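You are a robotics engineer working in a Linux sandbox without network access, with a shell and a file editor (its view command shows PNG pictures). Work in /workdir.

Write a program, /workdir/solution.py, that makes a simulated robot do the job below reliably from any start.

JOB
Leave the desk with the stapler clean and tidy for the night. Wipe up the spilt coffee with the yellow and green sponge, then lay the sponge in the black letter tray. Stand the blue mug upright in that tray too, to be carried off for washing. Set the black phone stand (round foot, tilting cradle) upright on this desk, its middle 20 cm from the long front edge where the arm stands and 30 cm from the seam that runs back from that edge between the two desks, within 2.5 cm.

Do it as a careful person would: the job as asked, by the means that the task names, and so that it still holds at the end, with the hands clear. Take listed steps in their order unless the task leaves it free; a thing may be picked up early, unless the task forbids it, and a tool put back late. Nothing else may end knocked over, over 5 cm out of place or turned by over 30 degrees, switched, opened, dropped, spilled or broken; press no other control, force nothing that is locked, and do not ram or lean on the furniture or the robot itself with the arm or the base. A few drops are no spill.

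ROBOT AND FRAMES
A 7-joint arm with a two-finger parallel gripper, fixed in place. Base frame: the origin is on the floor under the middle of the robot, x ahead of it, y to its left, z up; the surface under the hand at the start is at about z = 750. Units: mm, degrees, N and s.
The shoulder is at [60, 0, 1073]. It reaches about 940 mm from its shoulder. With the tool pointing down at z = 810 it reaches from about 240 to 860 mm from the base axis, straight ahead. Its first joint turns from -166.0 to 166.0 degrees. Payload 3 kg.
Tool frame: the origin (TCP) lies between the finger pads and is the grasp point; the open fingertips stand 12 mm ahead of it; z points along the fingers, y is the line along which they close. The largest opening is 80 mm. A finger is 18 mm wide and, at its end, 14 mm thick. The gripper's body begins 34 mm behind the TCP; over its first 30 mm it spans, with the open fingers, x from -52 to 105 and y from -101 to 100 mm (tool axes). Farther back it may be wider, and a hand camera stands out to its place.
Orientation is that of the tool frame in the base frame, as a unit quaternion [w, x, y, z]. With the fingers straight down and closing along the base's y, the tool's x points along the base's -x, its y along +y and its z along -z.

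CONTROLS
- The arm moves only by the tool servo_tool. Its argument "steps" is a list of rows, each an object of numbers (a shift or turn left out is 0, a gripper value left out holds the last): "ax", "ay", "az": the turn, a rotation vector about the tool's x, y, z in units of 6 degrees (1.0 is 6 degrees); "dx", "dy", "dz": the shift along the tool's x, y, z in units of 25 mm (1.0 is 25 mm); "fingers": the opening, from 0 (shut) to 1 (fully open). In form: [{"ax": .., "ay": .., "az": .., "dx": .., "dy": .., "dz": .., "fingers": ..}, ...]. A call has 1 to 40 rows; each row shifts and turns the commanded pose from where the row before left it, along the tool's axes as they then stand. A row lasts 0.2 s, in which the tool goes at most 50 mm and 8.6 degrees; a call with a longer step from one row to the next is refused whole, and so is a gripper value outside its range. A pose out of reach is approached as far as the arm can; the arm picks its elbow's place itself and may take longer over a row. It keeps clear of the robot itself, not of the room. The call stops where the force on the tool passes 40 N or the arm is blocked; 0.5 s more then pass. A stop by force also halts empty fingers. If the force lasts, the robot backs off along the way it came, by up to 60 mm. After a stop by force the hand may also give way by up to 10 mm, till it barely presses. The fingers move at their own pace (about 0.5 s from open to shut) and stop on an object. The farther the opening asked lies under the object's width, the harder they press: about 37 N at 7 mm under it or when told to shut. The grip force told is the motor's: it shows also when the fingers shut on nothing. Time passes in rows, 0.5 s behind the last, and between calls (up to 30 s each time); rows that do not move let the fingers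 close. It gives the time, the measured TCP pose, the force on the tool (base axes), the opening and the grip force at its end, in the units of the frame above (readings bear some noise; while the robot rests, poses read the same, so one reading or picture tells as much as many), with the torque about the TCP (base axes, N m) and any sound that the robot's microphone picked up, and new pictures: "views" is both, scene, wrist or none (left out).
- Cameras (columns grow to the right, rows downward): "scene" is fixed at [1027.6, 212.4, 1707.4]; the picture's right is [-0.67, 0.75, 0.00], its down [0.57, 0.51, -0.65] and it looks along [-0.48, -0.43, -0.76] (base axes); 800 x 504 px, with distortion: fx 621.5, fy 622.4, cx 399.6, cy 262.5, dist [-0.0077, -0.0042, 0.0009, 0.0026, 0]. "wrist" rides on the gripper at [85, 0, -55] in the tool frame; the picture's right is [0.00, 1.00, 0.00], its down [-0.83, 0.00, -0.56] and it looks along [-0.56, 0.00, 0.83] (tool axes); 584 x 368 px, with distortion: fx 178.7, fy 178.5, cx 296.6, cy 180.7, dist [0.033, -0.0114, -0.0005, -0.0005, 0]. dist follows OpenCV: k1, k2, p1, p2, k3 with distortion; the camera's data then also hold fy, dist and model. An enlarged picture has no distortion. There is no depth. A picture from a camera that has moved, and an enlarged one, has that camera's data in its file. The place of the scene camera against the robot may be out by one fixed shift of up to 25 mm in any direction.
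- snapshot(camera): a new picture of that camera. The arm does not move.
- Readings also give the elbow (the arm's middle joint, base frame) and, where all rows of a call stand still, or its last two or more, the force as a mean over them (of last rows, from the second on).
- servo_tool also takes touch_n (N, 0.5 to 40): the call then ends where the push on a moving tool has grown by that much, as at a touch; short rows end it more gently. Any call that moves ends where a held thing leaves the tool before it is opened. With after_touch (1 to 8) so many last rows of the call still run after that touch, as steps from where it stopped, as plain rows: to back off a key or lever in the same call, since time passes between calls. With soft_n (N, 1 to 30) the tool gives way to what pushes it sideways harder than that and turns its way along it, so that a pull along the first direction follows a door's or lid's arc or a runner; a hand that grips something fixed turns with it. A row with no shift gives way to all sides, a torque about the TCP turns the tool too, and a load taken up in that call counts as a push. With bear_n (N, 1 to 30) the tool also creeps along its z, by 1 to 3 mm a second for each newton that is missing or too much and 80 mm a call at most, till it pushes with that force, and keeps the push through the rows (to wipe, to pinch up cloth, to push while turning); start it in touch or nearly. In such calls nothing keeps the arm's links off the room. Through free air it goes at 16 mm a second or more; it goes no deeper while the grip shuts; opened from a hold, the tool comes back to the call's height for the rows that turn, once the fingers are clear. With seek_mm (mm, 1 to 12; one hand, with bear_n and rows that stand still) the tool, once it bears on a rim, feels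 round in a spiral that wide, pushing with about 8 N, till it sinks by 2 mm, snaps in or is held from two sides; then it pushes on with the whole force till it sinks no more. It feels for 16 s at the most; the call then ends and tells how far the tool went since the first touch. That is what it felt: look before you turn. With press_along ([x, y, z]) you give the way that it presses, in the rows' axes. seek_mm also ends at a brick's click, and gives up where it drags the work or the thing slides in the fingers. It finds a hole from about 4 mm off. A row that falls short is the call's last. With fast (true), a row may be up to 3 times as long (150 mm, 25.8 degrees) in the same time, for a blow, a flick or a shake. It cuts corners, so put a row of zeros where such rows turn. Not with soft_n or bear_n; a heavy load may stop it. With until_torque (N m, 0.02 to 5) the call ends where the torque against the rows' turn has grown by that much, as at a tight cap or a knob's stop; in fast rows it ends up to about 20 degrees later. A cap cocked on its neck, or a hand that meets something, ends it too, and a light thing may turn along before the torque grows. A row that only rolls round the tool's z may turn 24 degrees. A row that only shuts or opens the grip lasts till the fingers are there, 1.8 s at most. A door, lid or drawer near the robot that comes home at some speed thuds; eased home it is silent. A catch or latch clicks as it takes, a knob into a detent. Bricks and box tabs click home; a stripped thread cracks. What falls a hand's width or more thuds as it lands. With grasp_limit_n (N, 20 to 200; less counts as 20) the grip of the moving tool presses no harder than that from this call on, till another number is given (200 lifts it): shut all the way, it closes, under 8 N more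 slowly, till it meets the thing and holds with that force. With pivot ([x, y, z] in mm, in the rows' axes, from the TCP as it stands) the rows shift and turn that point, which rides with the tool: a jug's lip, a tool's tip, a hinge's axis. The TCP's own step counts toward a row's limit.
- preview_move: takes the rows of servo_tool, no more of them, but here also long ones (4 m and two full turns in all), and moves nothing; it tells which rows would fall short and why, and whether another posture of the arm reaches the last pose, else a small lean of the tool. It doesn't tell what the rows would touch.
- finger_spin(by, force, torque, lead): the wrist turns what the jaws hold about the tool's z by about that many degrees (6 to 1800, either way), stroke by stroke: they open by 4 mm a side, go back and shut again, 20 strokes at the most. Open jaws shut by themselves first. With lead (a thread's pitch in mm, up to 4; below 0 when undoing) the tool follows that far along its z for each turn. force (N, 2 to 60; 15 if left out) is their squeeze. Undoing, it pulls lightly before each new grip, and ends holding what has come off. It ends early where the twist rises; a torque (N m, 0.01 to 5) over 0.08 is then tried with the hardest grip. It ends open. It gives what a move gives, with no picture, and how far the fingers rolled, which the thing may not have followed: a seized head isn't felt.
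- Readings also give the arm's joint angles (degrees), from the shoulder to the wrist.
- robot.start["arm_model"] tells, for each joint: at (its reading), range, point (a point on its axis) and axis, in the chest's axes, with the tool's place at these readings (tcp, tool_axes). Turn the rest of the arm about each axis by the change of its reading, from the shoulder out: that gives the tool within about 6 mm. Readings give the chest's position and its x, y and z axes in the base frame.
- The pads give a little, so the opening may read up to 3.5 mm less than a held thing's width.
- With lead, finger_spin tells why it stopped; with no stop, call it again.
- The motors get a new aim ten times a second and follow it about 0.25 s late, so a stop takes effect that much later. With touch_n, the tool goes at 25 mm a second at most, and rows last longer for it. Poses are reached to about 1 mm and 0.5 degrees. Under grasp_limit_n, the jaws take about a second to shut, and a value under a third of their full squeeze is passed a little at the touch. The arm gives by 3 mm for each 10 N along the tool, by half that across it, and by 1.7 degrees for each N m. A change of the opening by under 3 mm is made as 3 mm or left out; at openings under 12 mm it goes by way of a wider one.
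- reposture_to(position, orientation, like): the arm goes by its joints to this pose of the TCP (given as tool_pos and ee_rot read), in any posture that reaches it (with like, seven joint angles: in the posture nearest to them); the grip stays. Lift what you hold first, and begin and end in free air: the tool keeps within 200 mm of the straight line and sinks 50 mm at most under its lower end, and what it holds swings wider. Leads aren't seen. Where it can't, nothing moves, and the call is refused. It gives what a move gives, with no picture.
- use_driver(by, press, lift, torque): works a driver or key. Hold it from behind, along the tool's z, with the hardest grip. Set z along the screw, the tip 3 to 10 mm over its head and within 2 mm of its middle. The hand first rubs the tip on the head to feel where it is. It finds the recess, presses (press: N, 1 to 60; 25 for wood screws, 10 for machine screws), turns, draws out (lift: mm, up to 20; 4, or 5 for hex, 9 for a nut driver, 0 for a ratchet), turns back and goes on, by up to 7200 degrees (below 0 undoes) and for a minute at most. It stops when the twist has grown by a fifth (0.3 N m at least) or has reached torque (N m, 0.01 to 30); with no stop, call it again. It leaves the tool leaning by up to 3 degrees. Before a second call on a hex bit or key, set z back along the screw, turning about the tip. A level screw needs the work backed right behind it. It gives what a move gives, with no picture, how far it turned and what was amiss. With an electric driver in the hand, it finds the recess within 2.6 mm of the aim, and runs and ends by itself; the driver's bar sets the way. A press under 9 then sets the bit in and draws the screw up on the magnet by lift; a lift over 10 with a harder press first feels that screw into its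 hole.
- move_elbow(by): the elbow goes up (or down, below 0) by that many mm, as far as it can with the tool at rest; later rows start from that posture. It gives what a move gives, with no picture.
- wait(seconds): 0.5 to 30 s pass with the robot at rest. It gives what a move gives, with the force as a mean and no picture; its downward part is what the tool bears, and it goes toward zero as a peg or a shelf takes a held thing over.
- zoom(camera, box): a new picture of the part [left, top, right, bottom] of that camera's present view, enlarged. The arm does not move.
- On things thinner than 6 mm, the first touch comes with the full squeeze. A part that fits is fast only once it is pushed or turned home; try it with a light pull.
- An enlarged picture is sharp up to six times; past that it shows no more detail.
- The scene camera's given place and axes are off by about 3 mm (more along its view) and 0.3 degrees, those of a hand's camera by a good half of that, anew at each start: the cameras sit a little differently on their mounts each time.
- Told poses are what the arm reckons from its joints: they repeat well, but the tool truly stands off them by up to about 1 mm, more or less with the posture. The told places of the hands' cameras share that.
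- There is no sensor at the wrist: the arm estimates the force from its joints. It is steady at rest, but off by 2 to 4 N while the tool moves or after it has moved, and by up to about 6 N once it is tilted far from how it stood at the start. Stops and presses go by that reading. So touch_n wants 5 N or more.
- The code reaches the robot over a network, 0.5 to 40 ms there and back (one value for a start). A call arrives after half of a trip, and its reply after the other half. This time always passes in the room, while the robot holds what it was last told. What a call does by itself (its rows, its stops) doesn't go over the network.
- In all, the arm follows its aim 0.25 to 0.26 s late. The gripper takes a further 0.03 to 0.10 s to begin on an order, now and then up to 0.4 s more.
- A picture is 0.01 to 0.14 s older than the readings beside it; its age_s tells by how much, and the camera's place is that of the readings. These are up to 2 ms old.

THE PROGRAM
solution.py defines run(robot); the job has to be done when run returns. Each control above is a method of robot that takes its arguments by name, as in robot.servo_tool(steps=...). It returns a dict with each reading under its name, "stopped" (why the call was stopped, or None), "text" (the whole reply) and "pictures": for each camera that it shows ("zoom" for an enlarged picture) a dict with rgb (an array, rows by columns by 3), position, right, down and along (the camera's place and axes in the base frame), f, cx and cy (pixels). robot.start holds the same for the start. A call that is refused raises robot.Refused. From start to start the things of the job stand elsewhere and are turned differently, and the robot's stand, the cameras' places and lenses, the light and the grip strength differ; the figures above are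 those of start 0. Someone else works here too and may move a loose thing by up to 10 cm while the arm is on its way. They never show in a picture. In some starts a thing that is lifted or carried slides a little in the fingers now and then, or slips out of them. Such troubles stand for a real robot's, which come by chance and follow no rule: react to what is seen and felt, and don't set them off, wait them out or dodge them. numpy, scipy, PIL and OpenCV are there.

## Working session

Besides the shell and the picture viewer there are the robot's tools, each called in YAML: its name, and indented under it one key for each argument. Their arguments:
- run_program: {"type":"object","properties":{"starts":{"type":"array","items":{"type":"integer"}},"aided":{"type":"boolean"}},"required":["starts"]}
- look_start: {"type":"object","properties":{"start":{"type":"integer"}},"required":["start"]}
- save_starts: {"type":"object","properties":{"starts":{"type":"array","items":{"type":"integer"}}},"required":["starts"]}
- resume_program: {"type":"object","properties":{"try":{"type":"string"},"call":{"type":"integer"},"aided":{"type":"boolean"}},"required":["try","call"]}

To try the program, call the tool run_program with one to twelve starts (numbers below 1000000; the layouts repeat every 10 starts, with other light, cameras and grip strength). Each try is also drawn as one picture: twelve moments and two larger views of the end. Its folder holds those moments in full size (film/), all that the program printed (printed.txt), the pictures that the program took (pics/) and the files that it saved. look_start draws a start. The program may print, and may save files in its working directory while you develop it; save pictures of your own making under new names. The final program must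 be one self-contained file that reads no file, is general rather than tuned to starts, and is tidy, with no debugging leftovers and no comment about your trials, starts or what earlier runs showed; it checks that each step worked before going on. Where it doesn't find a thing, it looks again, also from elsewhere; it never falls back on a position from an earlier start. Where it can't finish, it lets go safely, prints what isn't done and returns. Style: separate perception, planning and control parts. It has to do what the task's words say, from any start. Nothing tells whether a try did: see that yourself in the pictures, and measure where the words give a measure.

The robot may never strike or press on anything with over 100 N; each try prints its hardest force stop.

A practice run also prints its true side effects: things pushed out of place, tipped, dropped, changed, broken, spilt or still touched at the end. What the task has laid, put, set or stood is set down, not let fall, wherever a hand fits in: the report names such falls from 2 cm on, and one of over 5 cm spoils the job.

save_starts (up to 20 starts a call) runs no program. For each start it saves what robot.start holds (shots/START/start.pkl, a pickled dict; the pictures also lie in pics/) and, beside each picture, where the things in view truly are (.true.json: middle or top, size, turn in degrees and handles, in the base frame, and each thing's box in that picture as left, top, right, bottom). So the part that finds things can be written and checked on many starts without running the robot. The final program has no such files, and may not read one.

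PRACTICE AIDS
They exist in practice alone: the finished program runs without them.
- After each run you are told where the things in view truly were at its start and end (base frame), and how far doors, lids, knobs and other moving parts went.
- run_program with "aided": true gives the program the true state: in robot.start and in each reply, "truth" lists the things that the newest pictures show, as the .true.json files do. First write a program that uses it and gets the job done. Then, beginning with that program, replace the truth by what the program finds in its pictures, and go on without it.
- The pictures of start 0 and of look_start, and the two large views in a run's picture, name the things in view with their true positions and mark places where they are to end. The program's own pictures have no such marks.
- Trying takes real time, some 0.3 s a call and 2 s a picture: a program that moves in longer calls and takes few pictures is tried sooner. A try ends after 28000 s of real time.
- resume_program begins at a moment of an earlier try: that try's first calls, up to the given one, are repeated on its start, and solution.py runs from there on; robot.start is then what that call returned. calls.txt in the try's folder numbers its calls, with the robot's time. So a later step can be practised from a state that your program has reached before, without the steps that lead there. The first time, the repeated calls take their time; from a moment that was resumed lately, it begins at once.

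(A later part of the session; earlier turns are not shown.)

```bash
cd /workdir/dev && cat src/40_control.py src/50_job.py; cat devwrap.py build.sh lib.py sp.py
```

```text
# ======================================================================================
# Control
# ======================================================================================

ROWS_PER_CALL = 40
ROW_SHIFT_UNIT, ROW_TURN_UNIT = 25.0, 6.0


def rows_along(poses, longest, widest=7.5):
    """Servo rows from pose to pose, none longer than longest or turning by more than widest."""
    rows = []
    for a, b in zip(poses, poses[1:]):
        way = a[:3, :3].T @ (place(b) - place(a))
        spin = Rotation.from_matrix(a[:3, :3].T @ b[:3, :3]).as_rotvec()
        size = max(np.linalg.norm(way) / longest, np.degrees(np.linalg.norm(spin)) / widest)
        count = int(np.ceil(size - 1e-3))
        for i in range(count):
            step = Rotation.from_rotvec(-spin * i / count).apply(way) / count / ROW_SHIFT_UNIT
            angles = np.degrees(spin) / count / ROW_TURN_UNIT
            rows.append(dict(zip(("dx", "dy", "dz", "ax", "ay", "az"), map(float, (*step, *angles)))))
    return rows


class Arm:
    """The robot's controls in terms of poses, and what its hand holds."""

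    def __init__(self, robot):
        self.robot = robot
        self.state = robot.start
        self.load = None
        self.camera_offset = np.zeros(3)

    @property
    def tool(self):
        pose = shift(*np.array(self.state["tool_pos"], float))
        pose[:3, :3] = Rotation.from_quat(np.roll(self.state["ee_rot"], -1)).as_matrix()
        return pose

    @property
    def opening(self):
        return float(self.state["width"])

    @property
    def body(self):
        return body_points(self.opening, self.load)

    def reaches(self, poses):
        """Whether the arm can follow straight lines through these poses."""
        line = through([self.tool, *poses], 60.0)
        keep = np.unique(np.linspace(0, len(line) - 1, ROWS_PER_CALL).astype(int))
        rows = rows_along(line[keep], 1000.0, 90.0)[:ROWS_PER_CALL]
        try:
            return not rows or not self.robot.preview_move(steps=rows).get("would fall short")
        except self.robot.Refused:
            return False

    def servo(self, poses, step, **options):
        """Goes through the poses; tells why it stopped on the way, if it did."""
        rows = rows_along([self.tool, *poses], step)
        for first in range(0, len(rows), ROWS_PER_CALL):
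            self.state = self.robot.servo_tool(steps=rows[first:first + ROWS_PER_CALL], **options)
            if self.state["stopped"]:
                return self.state["stopped"]
        return None

    def follow(self, poses, step=35.0):
        """Goes through the poses, and makes sure that it has arrived."""
        stopped = self.servo(poses, step)
        if not stopped and self.misses(poses[-1], 2.0, 1.0):
            stopped = self.servo(poses[-1:], 10.0)
        if stopped or self.misses(poses[-1], 6.0, 3.0):
            raise Setback(stopped or "the arm fell short of its aim")

    def misses(self, pose, length, angle):
        return np.linalg.norm(place(self.tool) - place(pose)) > length or angle_between(self.tool, pose) > angle

    def feel_toward(self, pose, step, force):
        """Goes toward a pose slowly; tells whether it touched something first."""
        return bool(self.servo([pose], step, touch_n=force))

    def set_fingers(self, opening):
        self.state = self.robot.servo_tool(steps=[{"fingers": opening / FULL_OPENING}])

    def in_the_way(self, with_load):
        parts = [PALM] + fingers(self.opening)
        if self.load and with_load:
            parts += [apply(self.load.hold, part) for part in self.load.kind.parts]
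        return [apply(self.tool, part) for part in parts]

    def look(self, past_load=True):
        """The hand camera's whole view."""
        picture = self.robot.snapshot(camera="wrist")["pictures"]["wrist"]
        return View(picture, self.in_the_way(past_load), self.camera_offset)

    def look_closer(self, view, target, width):
        """An enlargement of the hand camera's view that shows this width round the target."""
        pixels = width * view.focal[0] / ((target - view.position) @ view.axes[:, 2])
        size = view.size * np.clip(pixels / view.size[1], 0.25, 0.9)
        corner = np.clip(view.project(target) - size / 2, 0.0, view.size - size)
        box = [int(value) for value in (*corner, *(corner + size))]
        picture = self.robot.zoom(camera="wrist", box=box)["pictures"]["zoom"]
        return View(picture, self.in_the_way(True), self.camera_offset)

    def look_from_room(self):
        return View(self.robot.snapshot(camera="scene")["pictures"]["scene"])


# ======================================================================================
# The job
# ======================================================================================

TRIES = 6
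GOOD_MATCH = {"sponge": 0.75, "mug": 0.68, "phone stand": 0.68, "tray": 0.72}
WIPE_PRESS = 2.0
WIPE_ROUNDS = 4
CLEAN_BROWNNESS = 0.05


class Job:
    def __init__(self, robot):
        self.arm = Arm(robot)
        self.room = None
        self.spill = None

    # ---- Moving ------------------------------------------------------------------------

    def travel(self, end):
        route = plan_route(self.room, self.arm.tool, end, self.arm.body)
        if route is None:
            raise Setback("there is no free way")
        self.arm.follow(route[1:] if self.arm.load else np.concatenate([route[1:-1:2], route[-2:]]))

    def view_from(self, target, height, **offsets):
        viewpoint = plan_viewpoint(self.room, target, height, self.arm.body, **offsets)
        if viewpoint is None:
            raise Setback("there is no place to look from")
        self.travel(viewpoint)
        return self.arm.look()

    # ---- Finding -----------------------------------------------------------------------

    def view_from_high_up(self, facing):
        viewpoint = tool_pose(SHOULDER + 400.0 * direction(facing) + 110.0 * UP, facing, -13.0)
        raised = moved(self.arm.tool, max(1120.0 - place(self.arm.tool)[2], 0.0) * UP)
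        self.arm.follow(through([raised, viewpoint], 35.0))
        return self.arm.look()

    def survey(self):
        """Finds the desk and all that stands on it."""
        views, landmarks = [], []
        facing = azimuth(self.arm.tool)
        for swing in (None, 0.0, -45.0, 45.0, -90.0, 90.0):
            view = self.arm.look_from_room() if swing is None else self.view_from_high_up(np.clip(facing + swing, -140, 140))
            landmarks = [point for name in ("sponge", "mug")
                         for point in patches([view], KINDS[name].tint, DESK_Z + 30.0, 1500.0)[:1]
                         if np.linalg.norm(point - SHOULDER) < 1100.0]
            if landmarks:
                break
        else:
            raise Setback("neither the sponge nor the mug is to be seen")
        inside = np.mean(landmarks, 0)
        for swing in (35.0, 5.0, -25.0, 65.0, -55.0):
            views.append(self.view_from_high_up(np.clip(heading(inside - SHOULDER) + swing, -150.0, 150.0)))
            desk = find_desk(views, inside) if len(views) >= 3 else None
            if desk:
                break
        else:
            raise Setback("the desk's edge and seam are not to be seen")
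        self.room = Room(desk)
        self.calibrate(views)
        self.room.desk = find_desk(views, inside) or desk
        self.spill = find_spill(views, desk)
        for name in ("tray", "mug", "phone stand"):
            self.locate(name, views)
        self.spill = find_spill([self.view_from(self.spill.mean(0), 280.0, side=side, back=30.0)
                                 for side in (-60.0, 60.0)], self.room.desk)

    def calibrate(self, views):
        """Measures on the sponge where the hand's camera truly sits, and corrects the views."""
        pose = self.locate("sponge", views)
        close_views = [self.arm.look_closer(self.view_from(place(pose), 240.0, back=back, about=about), place(pose), 180.0)
                       for back, about in ((170.0, 0.0), (10.0, 0.0), (-10.0, 170.0))]
        offset = camera_offset(KINDS["sponge"], close_views, pose)
        if offset is not None:
            self.arm.camera_offset = self.arm.camera_offset + offset
            for view in views:
                view.position = view.position + view.axes @ offset

    def likely_spots(self, kind, views, near=None):
        """Where the views show something of the thing's colour and size on the desk."""
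        def area(points):
            on_desk = self.room.desk.holds(points, -30.0 if kind.tint != "black" else 5.0)
            if kind.name == "phone stand" and "tray" in self.room.things:
                on_desk &= tray_gap(self.room.things["tray"], points) < -25.0
            return on_desk & (near is None or np.linalg.norm((points - near)[..., :2], axis=-1) < 140.0)

        if kind.name == "tray":
            return black_spots(views, area, 110.0, 200.0, DESK_Z + 20.0)
        if kind.name == "phone stand":
            return black_spots(views, area, 22.0, 20.0 if near is not None else 110.0, DESK_Z + 8.0)
        return [spot for spot in patches(views, kind.tint, DESK_Z + kind.height / 2, 600.0) if area(spot)][:3]

    def inspect(self, kind, spot):
        """Looks closely round a spot from several sides, and gives the thing's pose if it is there."""
        height, width, offsets = {
            "sponge": (280.0, 300.0, [(0.0, 30.0)]),
            "mug": (300.0, 300.0, [(-80.0, 110.0), (80.0, 110.0)]),
            "tray": (420.0, 600.0, [(0.0, 60.0)]),
            "phone stand": (280.0, 260.0, [(-60.0, 70.0), (60.0, 70.0), (60.0, 190.0), (-60.0, 190.0)])}[kind.name]
        target = np.array([spot[0], spot[1], DESK_Z + 20.0])
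        views = [self.arm.look_closer(self.view_from(target, height, side=side, back=back), target, width)
                 for side, back in offsets]
        spots = self.likely_spots(kind, views, target)
        if not spots:
            return None, views
        level = DESK_Z + TRAY_FLOOR * (kind.name != "tray" and self.in_tray(spots[0]))
        return fit_standing(kind, views, spots, shift(0.0, 0.0, level)), views

    def in_tray(self, points):
        return "tray" in self.room.things and bool((tray_gap(self.room.things["tray"], np.atleast_2d(points)) > -3.0).all())

    def overview(self):
        desk = self.room.desk
        return [self.view_from_high_up(heading(desk.point(300.0, v) - SHOULDER)) for v in (300.0, 600.0, 950.0)]

    def locate(self, name, views=None):
        """Finds a thing where it was last seen, or else wherever the desk shows its like."""
        kind = KINDS[name]

        def spots():
            if name in self.room.things:
                yield place(self.room.things[name])
            yield from self.likely_spots(kind, views or self.overview())[:4]

        for spot in spots():
            for _ in range(2):
                sighting, close_views = self.inspect(kind, spot)
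                if sighting is None or np.linalg.norm((place(sighting.pose) - spot)[:2]) < 60.0:
                    break
                spot = place(sighting.pose)
            if sighting and sighting.match > GOOD_MATCH[name] and sighting.seen > 0.7:
                self.room.things[name] = sighting.pose
                if name == "phone stand":
                    self.room.desk.depth = measure_depth(close_views, self.room.desk)
                    self.room.add_clutter(raised_points(close_views, place(sighting.pose)))
                return sighting.pose
        raise Setback(f"the {name} is not to be found")

    def confirm(self, kind, tolerance):
        """Makes sure that a thing still is where it was seen."""
        pose = self.room.things[kind.name]
        sighting = fit_near(kind, [self.arm.look()], pose)
        if sighting.seen > 0.25 and (sighting.match < 0.5 or distance(sighting.pose, pose) > tolerance):
            raise Setback(f"the {kind.name} has moved")

    # ---- Handling ----------------------------------------------------------------------

    def pick_up(self, name, places):
        """Takes a thing in such a grip that it can be set down at one of the places."""
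        kind, arm = KINDS[name], self.arm
        pose = self.room.things[name]
        for _, grip, release in plan_transfers(self.room, kind, places):
            grasp = pose @ grip.tool
            hover = hover_over(kind, pose, grasp)
            if arm.reaches([hover, grasp, hover, moved(release, 80.0 * UP), release]):
                break
        else:
            raise Setback(f"there is no way to take the {name}")
        arm.set_fingers(grip.opening)
        self.travel(hover)
        self.confirm(kind, 8.0)
        if arm.feel_toward(grasp, 5.0, 7.0):
            raise Setback(f"the hand met something above the {name}")
        self.confirm(kind, 8.0)
        arm.set_fingers(grip.closed)
        if abs(arm.opening - grip.width) > 5.0:
            raise Setback(f"the fingers did not get the {name}")
        arm.load = Load(kind, grip.hold)
        del self.room.things[name]
        arm.follow([moved(arm.tool, 20.0 * UP)], 6.0)
        self.check_hold()

    def check_hold(self):
        """Measures how the thing now sits between the fingers."""
        arm = self.arm
        sighting = fit_held(arm.load.kind, arm.look(past_load=False), arm.tool, arm.load.hold)
        if sighting.match < 0.5:
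            raise Setback(f"the {arm.load.kind.name} is not between the fingers")

    def set_down(self, places):
        arm, kind = self.arm, self.arm.load.kind
        opening = FULL_OPENING if kind.name == "sponge" else min(arm.opening + 30.0, FULL_OPENING)
        for _, release in rank_places(self.room, arm.load, opening, places, arm.tool)[:8]:
            if arm.reaches([moved(arm.tool, 60.0 * UP), moved(release, 80.0 * UP), release]):
                break
        else:
            raise Setback(f"there is no place for the {kind.name}")
        self.travel(moved(release, 25.0 * UP))
        self.check_hold()
        if not arm.feel_toward(moved(release, -10.0 * UP), 2.0, 5.0):
            raise Setback(f"the {kind.name} found nothing to stand on")
        pose = release @ arm.load.hold
        arm.set_fingers(opening)
        arm.load = None
        self.room.things[kind.name] = pose
        arm.follow([hover_over(kind, pose, arm.tool)], 10.0)

    def recover(self):
        """Gets the hand free after a setback."""
        arm = self.arm
        if arm.load:
            kind = arm.load.kind
            self.room.things[kind.name] = standing(*place(arm.tool @ arm.load.hold)[:2], DESK_Z, 0.0)
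            arm.load = None
        arm.set_fingers(FULL_OPENING if arm.opening > 15.0 else 40.0)
        arm.servo([moved(arm.tool, max(DESK_Z + 150.0 - place(arm.tool)[2], 0.0) * UP)], 10.0)

    # ---- The steps ---------------------------------------------------------------------

    def hold_sponge(self):
        if not self.arm.load:
            self.locate("sponge")
            self.pick_up("sponge", tray_places(self.room, KINDS["sponge"]))

    def wipe_up(self):
        arm = self.arm
        self.hold_sponge()
        for strokes in plan_wipes(self.room, arm.load, arm.opening, self.spill)[:8]:
            if arm.reaches([moved(strokes[0], 60.0 * UP), *strokes]):
                break
        else:
            raise Setback("there is no room to wipe")
        self.travel(moved(strokes[0], 20.0 * UP))
        for _ in range(WIPE_ROUNDS):
            if not arm.feel_toward(moved(strokes[0], -10.0 * UP), 2.5, 5.0):
                raise Setback("the sponge did not meet the desk")
            pressed = moved(strokes, (place(arm.tool)[2] - WIPE_PRESS - place(strokes[0])[2]) * UP)
            if apply(pressed[0], finger_points(round(arm.opening)))[:, 2].min() < DESK_Z + 2.5:
                raise Setback("the sponge has slid up between the fingers")
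            arm.follow(pressed, 16.0)
            arm.follow([moved(arm.tool, 12.0 * UP)], 10.0)
            strokes = strokes[::-1]
        self.check_hold()
        brownness, seen = coffee_left(self.view_from(self.spill.mean(0), 210.0, back=20.0, aim=24.0), self.spill)
        if brownness > CLEAN_BROWNNESS or seen < 0.8:
            raise Setback("there is coffee left")

    def put_away_sponge(self):
        self.hold_sponge()
        self.set_down(tray_places(self.room, KINDS["sponge"]))
        self.locate("sponge")

    def put_away_mug(self):
        self.locate("tray")
        self.locate("mug")
        places = tray_places(self.room, KINDS["mug"])
        self.pick_up("mug", places)
        self.set_down(places)
        self.locate("mug")

    def set_up_stand(self):
        self.locate("phone stand")
        self.pick_up("phone stand", goal_places(self.room))
        self.set_down(goal_places(self.room))
        self.locate("phone stand")

    def attempt(self, step):
        for _ in range(TRIES):
            try:
                return step()
            except Setback as setback:
                print(f"Trying again, since {setback}.")
                self.recover()
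        raise Unfinished(step.__name__)


def run(robot):
    job = Job(robot)
    try:
        for step in (job.survey, job.wipe_up, job.put_away_sponge, job.put_away_mug, job.set_up_stand):
            job.attempt(step)
    except Unfinished as reason:
        print("Not done:", reason)


# ---- development wrapper ----
import pickle, time, traceback, sys, io
np.set_printoptions(precision=1, suppress=True, linewidth=200)
_LOG=open('log.txt','w'); _PICS=[]; _CNT=[0]; _ROB=[None]; _JOB=[None]; _TRUTH={}
def _log(*a):
    print('[%3d %5.1f]'%(_CNT[0],_ROB[0].clock),*a,file=_LOG); _LOG.flush()
def _ps(p):
    return '(%.1f %.1f %.1f y%.0f l%.0f)'%(*place(p),yaw_of(p),lean_of(p))
def _ts(p):
    return '(%.1f %.1f %.1f tw%.0f t%.0f)'%(*place(p),twist(p),tilt_of(p))
class _Proxy:
    def __init__(s,r): s.r=r; s.start=r.start; s.Refused=r.Refused; s.clock=0.; s.last=r.start; s.note(r.start)
    def note(s,out):
        for t in out.get('truth',[]) or []:
            c=t.get('centre'); n=t['name']
            if c is None or n not in('sponge','mug','phone stand','letter tray','stapler','phone clamp','camera ball head'): continue
            key=np.array(list(c)+[t.get('yaw') or 0,t.get('tilt') or 0],float)
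            if n not in _TRUTH: _TRUTH[n]=key
            if np.abs(_TRUTH[n]-key).max()>1.5 and _ROB[0]: _log('      TRUTH',n,key.astype(int).tolist()); _TRUTH[n]=key
    def __getattr__(s,name):
        f=getattr(s.r,name)
        def call(**kw):
            out=f(**kw); _CNT[0]+=1; s.clock=out.get('clock',s.clock)
            if name=='servo_tool':
                s.last=out
                _log('   servo',len(kw['steps']),{k:v for k,v in kw.items() if k not in('steps','press_along')} or '',np.round(out['tool_pos']).astype(int).tolist()[:2],out['tool_pos'][2],'F',np.round(out['wrist_force']).astype(int).tolist(),'w',out['width'],out['finger_force'],'q',np.round(out['joint angles']).astype(int).tolist(),(out['stopped'] or '')[:70],out.get('sound') or '')
                if 'sound' in out['text'].lower() or 'hear' in out['text'].lower(): _log('   TEXT',out['text'][:400].replace('\n',' | '))
            if name=='preview_move' and out.get('would fall short'): _log('   preview',str(out.get('would fall short'))[:200])
            for k,p in (out.get('pictures') or {}).items():
                a=_JOB[0].arm
                _PICS.append(dict(p,call=_CNT[0],cam=k,T=a.tool,offset=a.camera_offset,width=a.opening,load=a.load and (a.load.kind.name,a.load.hold),truth=out.get('truth'),rgb=cv2.imencode('.jpg',np.ascontiguousarray(p['rgb']),[1,97])[1]))
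            s.note(out)
            return out
        return call
def _wrap_fn(name,fmt):
    f=globals()[name]
    def g(*a,**k):
        t=time.process_time(); r=f(*a,**k); _log(' ',name,fmt(a,r),'%.1fs'%(time.process_time()-t)); return r
    globals()[name]=g
_sg=lambda a,r:'%s %s m%.2f s%.2f'%(a[0].name,_ps(r.pose),r.match,r.seen)
_wrap_fn('fit_standing',_sg)
_wrap_fn('fit_near',lambda a,r:_sg(a,r)+' d%.1f'%distance(r.pose,a[2]))
def _held(a,r):
    d=inverse(a[2])@r.pose@inverse(a[3]); return _sg(a,r)+' dx%.1f dz%.1f rot%.1f'%(d[0,3],d[2,3],np.degrees(np.arctan2(d[0,2],d[0,0])))
_wrap_fn('fit_held',_held)
_wrap_fn('find_desk',lambda a,r:r and (r.corner,'yaw %.2f depth %.1f'%(r.yaw,r.depth)))
_wrap_fn('find_spill',lambda a,r:None if r is None else (r.mean(0),len(r)*4))
_wrap_fn('coffee_left',lambda a,r:'%.3f %.2f'%r)
_wrap_fn('raised_points',lambda a,r:len(r))
_wrap_fn('plan_transfers',lambda a,r:'%s n%d '%(a[1].name,len(r))+(' w%.0f op%.0f width%.0f %s -> %s'%(r[0][0],r[0][1].opening,r[0][1].width,_ts(a[0].things[a[1].name]@r[0][1].tool),_ts(r[0][2])) if r else ''))
_wrap_fn('camera_offset',lambda a,r:r)
_wrap_fn('measure_depth',lambda a,r:'%.1f'%r)
_wrap_fn('plan_wipes',lambda a,r:len(r))
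def _wrap_m(name):
    f=getattr(Job,name)
    def g(self,*a,**k):
        _log(name.upper(),*[x for x in a if isinstance(x,str)])
        try: return f(self,*a,**k)
        except Setback as e:
            if not hasattr(e,'seen'): e.seen=1; _log('!! SETBACK',e)
            raise
    g.__name__=name; setattr(Job,name,g)
for _n in [n for n in vars(Job) if n in ('survey','locate','pick_up','set_down','recover','wipe_up','put_away_sponge','put_away_mug','set_up_stand','overview','check_hold','right','final_check')]: _wrap_m(_n)
_init=Job.__init__
def _init2(self,r): _init(self,r); _JOB[0]=self
Job.__init__=_init2
_run=run
def run(robot):
    p=_Proxy(robot); _ROB[0]=p; t=time.time()
    try: _run(p)
    except Exception: _log(traceback.format_exc()); print(traceback.format_exc()[-600:])
    finally:
        j=_JOB[0]; R=j.room
        pickle.dump(dict(pics=_PICS,start=robot.start,spill=j.spill,desk=R and vars(R.desk),things=R and R.things,clutter=R and R.clutter),open('dev.pkl','wb'))
        _log('END real %.0f s'%(time.time()-t))
#!/bin/bash
cd /workdir/dev
if [ "$1" = final ]; then cat src/*.py > ../solution.py; else cat src/*.py devwrap.py > ../solution.py; fi
python -c "import ast;ast.parse(open('../solution.py').read())"; python -m pyflakes ../solution.py 2>/dev/null | head; wc -l ../solution.py
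import glob,pickle,time,sys,os
src=''.join(open(f).read() for f in sorted(glob.glob('/workdir/dev/src/*.py')))
open('/workdir/dev/sol.py','w').write(src)
from sol import *
import viz
np.set_printoptions(precision=2, suppress=True, linewidth=160)
def tool_of(p):
    T=np.eye(4); T[:3,3]=p['tool'][0]; T[:3,:3]=p['tool'][1]; return T
def mkview(p):
    if 'tool' not in p: return View(p)
    return View(p,[apply(tool_of(p),x) for x in [PALM]+fingers(p.get('width',80))])
def load(s):
    d=pickle.load(open(f'/workdir/runs/008_start{s}/data.pkl','rb'))
    return d
def cen(t): return np.array(t.get('centre',t.get('top')),float)
def truepose(name,T):
    if name=='sponge':
        c=np.array(T[name]['corners']); e=[c[1]-c[0]+c[2]-c[3],c[2]-c[1]+c[3]-c[0]]; e=max(e,key=lambda v:np.linalg.norm(v[:2]))
        return standing(*cen(T[name])[:2],750,heading(e))
    if name=='mug':
        y=T[name]['yaw']; return standing(*(cen(T[name])-19*direction(y))[:2],750,y)
    t=T['letter tray' if name=='tray' else name]; return standing(*cen(t)[:2],750,t['yaw'])
def truedesk(T):
    t=T['front right desk']; yaw=t['yaw']+90; inw=direction(yaw); al=direction(yaw-90)
    return Desk(cen(t)-290*inw-600*al,inw,al,612)
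def overlay(v,kind,pose,im=None,col=(0,0,255)):
    if im is None: im=np.clip(v.colour[:,:,::-1]*(170/v.white),0,255).astype(np.uint8).copy(); im[v.valid==0]//=2
    m=v.silhouette([apply(pose,p) for p in kind.parts],[apply(pose,h) for h in kind.holes])
    c,_=cv2.findContours(m,cv2.RETR_LIST,cv2.CHAIN_APPROX_NONE); cv2.drawContours(im,c,-1,col,1); return im
def devload(run):
    d=pickle.load(open(glob.glob(f'/workdir/runs/{run}*/dev.pkl')[-1] if not os.path.isdir(run) else run+'/dev.pkl','rb'))
    for p in d['pics']: p['rgb']=cv2.imdecode(p['rgb'],1)
    d['by']={p['call']:p for p in d['pics']}
    return d
def devview(p,load=False):
    if p['cam']=='scene': return View(p)
    parts=[PALM]+fingers(p['width'])
    if load and p['load']: parts+=[apply(p['load'][1],x) for x in KINDS[p['load'][0]].parts]
    return View(p,[apply(p['T'],x) for x in parts],p.get('offset',np.zeros(3)))
from lib import *
d=devload(sys.argv[1]); ims=[]
for c in sys.argv[2:]:
    p=d['by'][int(c)]; im=p['rgb'][:,:,::-1].copy(); cv2.putText(im,c,(5,20),0,0.7,(0,0,255),2); ims.append(im)
viz.tile(ims,3 if len(ims)!=4 else 2,'t.png',W=584)
```

```bash
cd /workdir/runs/013_start102 && ls . film | head -40; grep -v servo log.txt | cut -c1-170 | grep -v TRUTH | head -100
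```

```text
.:
calls.txt
dev.pkl
film
film.png
log.txt
pics
printed.txt
solution.py

film:
00_0s.png
01_12s.png
02_34s.png
03_56s.png
04_71s.png
05_88s.png
06_105s.png
07_135s.png
08_153s.png
09_182s.png
10_208s.png
11_238s.png
[  0   0.0] SURVEY
[  7   6.8]   find_desk (array([244.4, 196.1, 750. ]), 'yaw 0.02 depth 609.5') 0.8s
[  7   6.8] LOCATE sponge
[ 10  10.1]   fit_standing sponge (359.5 -294.9 750.0 y85 l0) m0.98 s1.00 0.1s
[ 19  24.2]   fit_near sponge (359.1 -294.1 750.0 y84 l0) m0.97 s1.00 d1.0 0.0s
[ 19  24.2]   fit_near sponge (360.0 -294.4 750.0 y84 l0) m0.98 s1.00 d0.7 0.0s
[ 19  24.2]   fit_near sponge (365.8 -296.8 750.0 y85 l0) m0.98 s1.00 d6.5 0.0s
[ 19  24.2]   camera_offset [ 1.5  3.  -1.1] 0.1s
[ 19  24.2]   find_desk (array([246.5, 198.1, 750. ]), 'yaw 0.02 depth 611.4') 0.7s
[ 19  24.2]   find_spill (array([ 529.2, -322. ,  750. ]), 3932) 0.1s
[ 19  24.2] LOCATE tray
[ 24  36.1]   fit_standing tray (368.9 -584.4 750.0 y172 l0) m0.87 s1.00 0.3s
[ 24  36.1] LOCATE mug
[ 30  41.4]   fit_standing mug (733.6 -426.6 750.0 y167 l0) m0.87 s1.00 1.0s
[ 30  41.4] LOCATE phone stand
[ 42  49.7]   fit_standing phone stand (809.5 -203.3 750.0 y-12 l0) m0.89 s1.00 3.0s
[ 54  62.1]   fit_standing phone stand (808.9 -201.7 750.0 y-15 l0) m0.88 s1.00 3.8s
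[ 54  62.1]   measure_depth 615.4 0.0s
[ 54  62.1]   raised_points 1742 0.7s
[ 58  72.2]   find_spill (array([ 530.4, -320.5,  750. ]), 4088) 0.1s
[ 58  72.2] WIPE_UP
[ 58  72.2] LOCATE sponge
[ 61  74.7]   fit_standing sponge (362.7 -296.0 750.0 y85 l0) m0.96 s1.00 0.1s
[ 61  74.7] PICK_UP sponge
[ 61  74.7]   plan_transfers sponge n5  w104 op80 width28 (362.7 -296.0 772.0 tw-51 t0) -> (381.7 -495.3 776.0 tw-41 t0) 0.4s
[ 65  79.3]   fit_near sponge (363.5 -295.0 750.0 y85 l0) m0.97 s1.00 d1.3 0.0s
[ 67  82.4]   fit_near sponge (363.9 -295.0 750.0 y85 l0) m0.88 s0.92 d1.6 0.0s
[ 69  84.7] CHECK_HOLD
[ 70  84.7]   fit_held sponge (363.3 -289.1 771.8 y85 l5) m0.86 s0.76 dx4.6 dz-2.0 rot5.3 0.0s
[ 70  84.7]   plan_wipes 23 3.1s
[ 86 135.7] CHECK_HOLD
[ 87 135.7]   fit_held sponge (529.4 -288.6 754.7 y-150 l15) m0.85 s0.77 dx2.0 dz4.0 rot15.0 0.0s
[ 89 139.5]   coffee_left 0.018 1.00 0.0s
[ 89 139.5] PUT_AWAY_SPONGE
[ 89 139.5] SET_DOWN
[ 91 144.3] CHECK_HOLD
[ 92 144.3]   fit_held sponge (386.9 -504.1 776.0 y127 l15) m0.87 s0.78 dx4.0 dz3.1 rot15.0 0.0s
[ 95 151.0] LOCATE sponge
[ 98 152.8]   fit_standing sponge (388.0 -512.3 754.0 y127 l0) m0.95 s1.00 0.2s
[ 98 152.8] PUT_AWAY_MUG
[ 98 152.8] LOCATE tray
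[101 154.9]   fit_standing tray (366.6 -584.6 750.0 y172 l0) m0.83 s1.00 0.3s
[101 154.9] LOCATE mug
[108 160.9]   fit_standing mug (733.0 -426.6 750.0 y166 l0) m0.87 s1.00 1.0s
[108 160.9] PICK_UP mug
[108 160.9]   plan_transfers mug n5  w104 op36 width6 (723.2 -392.0 829.0 tw47 t0) -> (415.0 -585.1 833.0 tw51 t0) 0.5s
[112 166.6]   fit_near mug (735.0 -424.7 750.0 y166 l0) m0.87 s1.00 d2.7 0.0s
[114 169.6]   fit_near mug (736.3 -424.6 750.0 y164 l0) m0.88 s0.93 d3.8 0.1s
[116 172.0] CHECK_HOLD
[117 172.0]   fit_held mug (733.2 -426.2 770.2 y166 l1) m0.90 s0.87 dx-1.7 dz-0.5 rot1.5 0.0s
[117 172.0] SET_DOWN
[119 178.5] CHECK_HOLD
[120 178.5]   fit_held mug (406.5 -620.2 781.5 y142 l2) m0.91 s0.88 dx0.9 dz-2.0 rot2.2 0.0s
[123 184.9] LOCATE mug
[129 190.2]   fit_standing mug (409.2 -620.4 754.0 y143 l0) m0.84 s1.00 1.2s
[129 190.2] SET_UP_STAND
[129 190.2] LOCATE phone stand
[141 200.6]   fit_standing phone stand (808.8 -201.5 750.0 y-15 l0) m0.89 s1.00 3.2s
[141 200.6]   measure_depth 615.4 0.0s
[141 200.6]   raised_points 1566 0.6s
[141 200.6] PICK_UP phone stand
[141 200.6]   plan_transfers phone stand n5  w100 op36 width9 (810.8 -193.8 803.0 tw7 t30) -> (440.5 -96.7 803.0 tw64 t30) 2.3s
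[145 210.8]   fit_near phone stand (809.5 -201.0 750.0 y-16 l0) m0.90 s1.00 d0.9 0.0s
[147 213.8]   fit_near phone stand (812.6 -201.5 750.0 y-15 l0) m0.87 s0.99 d3.9 0.0s
[149 216.1] CHECK_HOLD
[150 216.1]   fit_held phone stand (808.6 -200.9 773.1 y-7 l1) m0.88 s0.80 dx-0.8 dz-3.9 rot-0.8 0.0s
[150 216.1] SET_DOWN
[152 222.5] CHECK_HOLD
[153 222.5]   fit_held phone stand (446.9 -102.5 777.5 y50 l0) m0.86 s0.81 dx-2.0 dz-2.9 rot-0.2 0.0s
[156 228.7] LOCATE phone stand
[168 237.8]   fit_standing phone stand (446.8 -104.0 750.0 y53 l0) m0.85 s1.00 2.4s
[168 237.8]   measure_depth 615.4 0.0s
[168 237.8]   raised_points 8 0.6s
[168 237.8] END real 407 s
```

View /workdir/runs/013_start102/film.png

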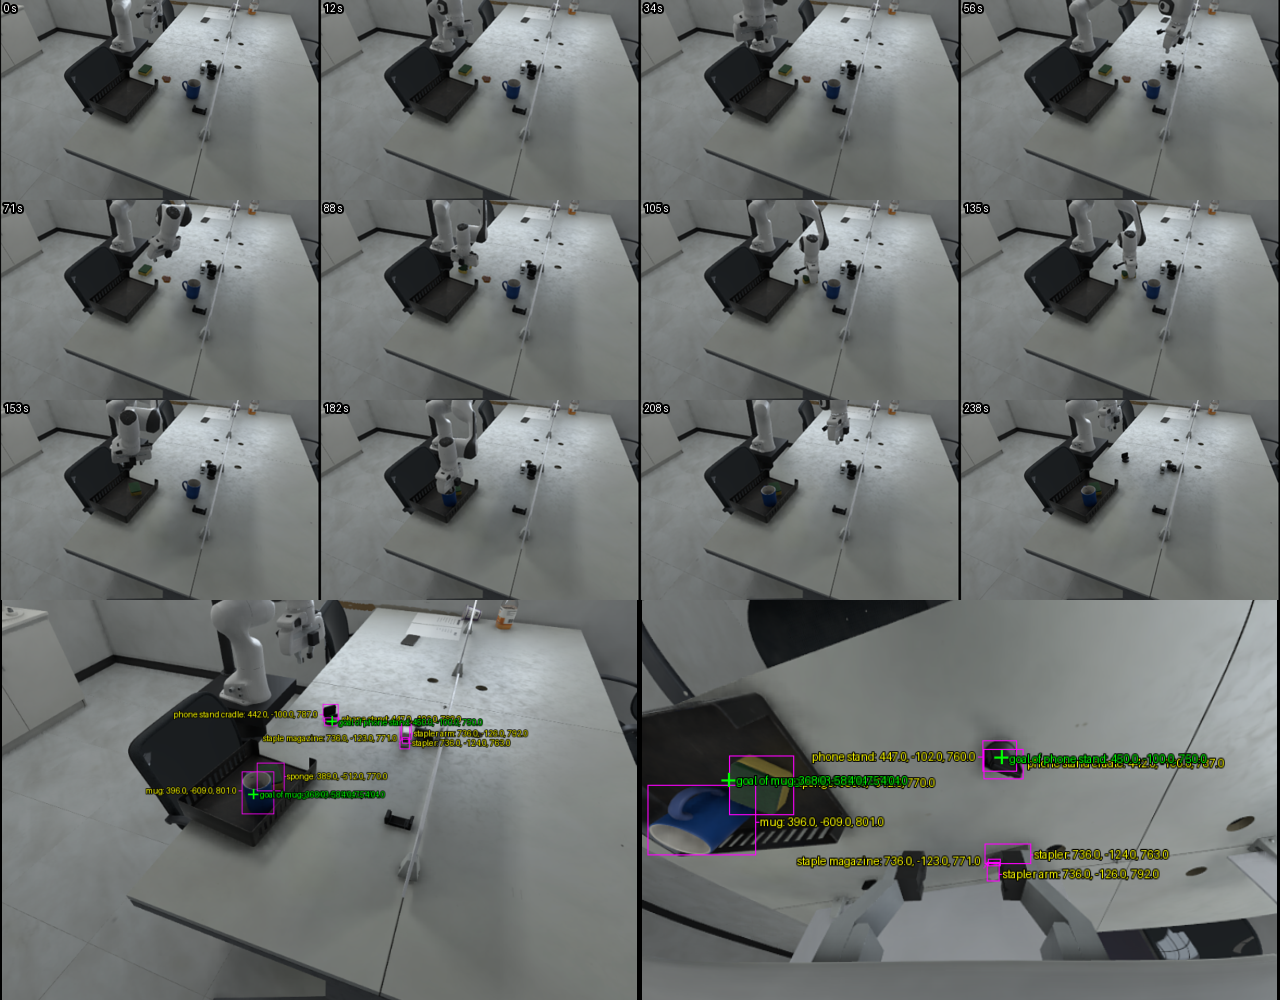

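```bash
cd /workdir/runs/013_start102 && awk '/plan_wipes/,/PUT_AWAY_MUG/' log.txt | cut -c1-190 | head -60; nproc
```

```text
[ 70  84.7]   plan_wipes 23 3.1s
[ 72  94.8]    servo 31  [537, -286] 792.1 F [1, 1, 1] w 28.7 12.9 q [4, 35, -32, 123, 36, 32, -86]  
[ 72  94.8]       TRUTH sponge [536, -286, 785, 0, 0]
[ 73  97.9]    servo 13 {'touch_n': 5.0} [537, -286] 770.1 F [-1, 1, 2] w 28.8 12.6 q [2, 38, -30, 122, 38, 30, -87] stopped in row 13: the force on the tool changed by as much as was ask 
[ 73  97.9]       TRUTH sponge [536, -286, 766, 0, 0]
[ 74 104.6]    servo 31  [562, -334] 768.8 F [-1, -2, 4] w 28.8 12.7 q [-4, 43, -29, 111, 36, 35, -88]  
[ 74 104.6]       TRUTH sponge [561, -335, 766, 0, 0]
[ 75 105.5]    servo 2  [564, -333] 779.2 F [2, 3, -2] w 28.7 12.9 q [-3, 42, -30, 112, 36, 36, -87]  
[ 75 105.5]       TRUTH sponge [563, -333, 773, 0, 0]
[ 76 106.2]    servo 1  [562, -335] 781.0 F [2, 3, -3] w 28.6 12.4 q [-3, 42, -30, 112, 35, 36, -87]  
[ 76 106.2]       TRUTH sponge [561, -335, 774, 0, 0]
[ 77 107.9]    servo 8 {'touch_n': 5.0} [563, -334] 772.0 F [2, 0, 0] w 28.7 13.2 q [-4, 43, -29, 112, 36, 35, -87] stopped in row 6: the force on the tool changed by as much as was aske 
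[ 77 107.9]       TRUTH sponge [562, -334, 767, 0, 0]
[ 78 114.7]    servo 31  [537, -286] 770.4 F [-1, -1, 1] w 28.7 12.0 q [0, 37, -28, 122, 36, 29, -86]  
[ 78 114.7]       TRUTH sponge [535, -286, 767, 0, 0]
[ 79 115.6]    servo 2  [537, -286] 782.1 F [1, 2, -2] w 28.7 12.7 q [1, 36, -29, 123, 34, 30, -85]  
[ 79 115.6]       TRUTH sponge [535, -286, 776, 0, 0]
[ 80 117.7]    servo 9 {'touch_n': 5.0} [537, -286] 770.4 F [-2, 0, 0] w 28.8 12.3 q [1, 38, -29, 122, 37, 30, -86] stopped in row 8: the force on the tool changed by as much as was aske 
[ 80 117.7]       TRUTH sponge [536, -287, 767, 0, 0]
[ 81 124.4]    servo 31  [563, -334] 769.5 F [-2, 0, 2] w 28.7 13.2 q [-5, 43, -28, 112, 35, 34, -86]  
[ 81 124.4]       TRUTH sponge [561, -335, 766, 0, 0]
[ 82 125.3]    servo 2  [564, -333] 780.0 F [0, 0, -1] w 28.7 12.1 q [-4, 41, -29, 112, 34, 35, -86]  
[ 82 125.3]       TRUTH sponge [563, -333, 774, 0, 0]
[ 83 126.0]    servo 1  [562, -335] 781.1 F [0, 2, -1] w 28.6 12.2 q [-4, 41, -29, 112, 34, 35, -86]  
[ 83 126.0]       TRUTH sponge [561, -335, 775, 0, 0]
[ 84 128.0]    servo 8 {'touch_n': 5.0} [565, -334] 771.1 F [2, 0, 1] w 28.7 11.9 q [-5, 43, -28, 112, 34, 34, -86] stopped in row 7: the force on the tool changed by as much as was aske 
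[ 84 128.0]       TRUTH sponge [563, -335, 767, 0, 0]
[ 85 134.8]    servo 31  [536, -285] 769.5 F [0, 1, 2] w 28.8 12.3 q [-1, 37, -27, 123, 36, 28, -85]  
[ 85 134.8]       TRUTH sponge [534, -286, 766, 0, 0]
[ 86 135.7]    servo 2  [536, -285] 780.0 F [0, 1, -2] w 28.7 12.4 q [0, 35, -28, 123, 35, 29, -85]  
[ 86 135.7]       TRUTH sponge [535, -285, 774, 0, 0]
[ 86 135.7] CHECK_HOLD
[ 87 135.7]   fit_held sponge (529.4 -288.6 754.7 y-150 l15) m0.85 s0.77 dx2.0 dz4.0 rot15.0 0.0s
[ 88 139.5]    servo 16  [580, -354] 898.4 F [-1, 1, -2] w 28.7 12.7 q [7, 39, -48, 103, 33, 58, -20]  
[ 88 139.5]       TRUTH sponge [579, -353, 892, 0, 0]
[ 89 139.5]   coffee_left 0.018 1.00 0.0s
[ 89 139.5] PUT_AWAY_SPONGE
[ 89 139.5] SET_DOWN
[ 91 144.3]    servo 19  [393, -512] 800.4 F [0, 0, 0] w 28.7 12.5 q [-14, 47, -45, 110, 48, 44, -33]  
[ 91 144.3]       TRUTH sponge [392, -511, 794, 0, 0]
[ 91 144.3] CHECK_HOLD
[ 92 144.3]   fit_held sponge (386.9 -504.1 776.0 y127 l15) m0.87 s0.78 dx4.0 dz3.1 rot15.0 0.0s
[ 93 148.1]    servo 18 {'touch_n': 5.0} [390, -513] 774.9 F [0, 1, -1] w 28.8 12.7 q [-16, 50, -43, 109, 51, 42, -35] stopped in row 16: the force on the tool changed by as much as was ask 
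[ 93 148.1]       TRUTH sponge [389, -512, 771, 0, 0]
[ 94 149.2]    servo 1  [390, -513] 774.1 F [0, 0, -2] w 79.6 0.1 q [-16, 50, -43, 109, 51, 42, -35]  
[ 95 151.0]    servo 6  [390, -512] 832.2 F [1, 0, -2] w 79.6 0.0 q [-12, 44, -48, 111, 45, 46, -32]  
[ 95 151.0] LOCATE sponge
[ 96 152.8]    servo 6  [410, -541] 971.3 F [1, 0, -2] w 79.6 0.1 q [-20, 46, -52, 81, 31, 88, -18]  
[ 98 152.8]   fit_standing sponge (388.0 -512.3 754.0 y127 l0) m0.95 s1.00 0.2s
[ 98 152.8] PUT_AWAY_MUG
2
```

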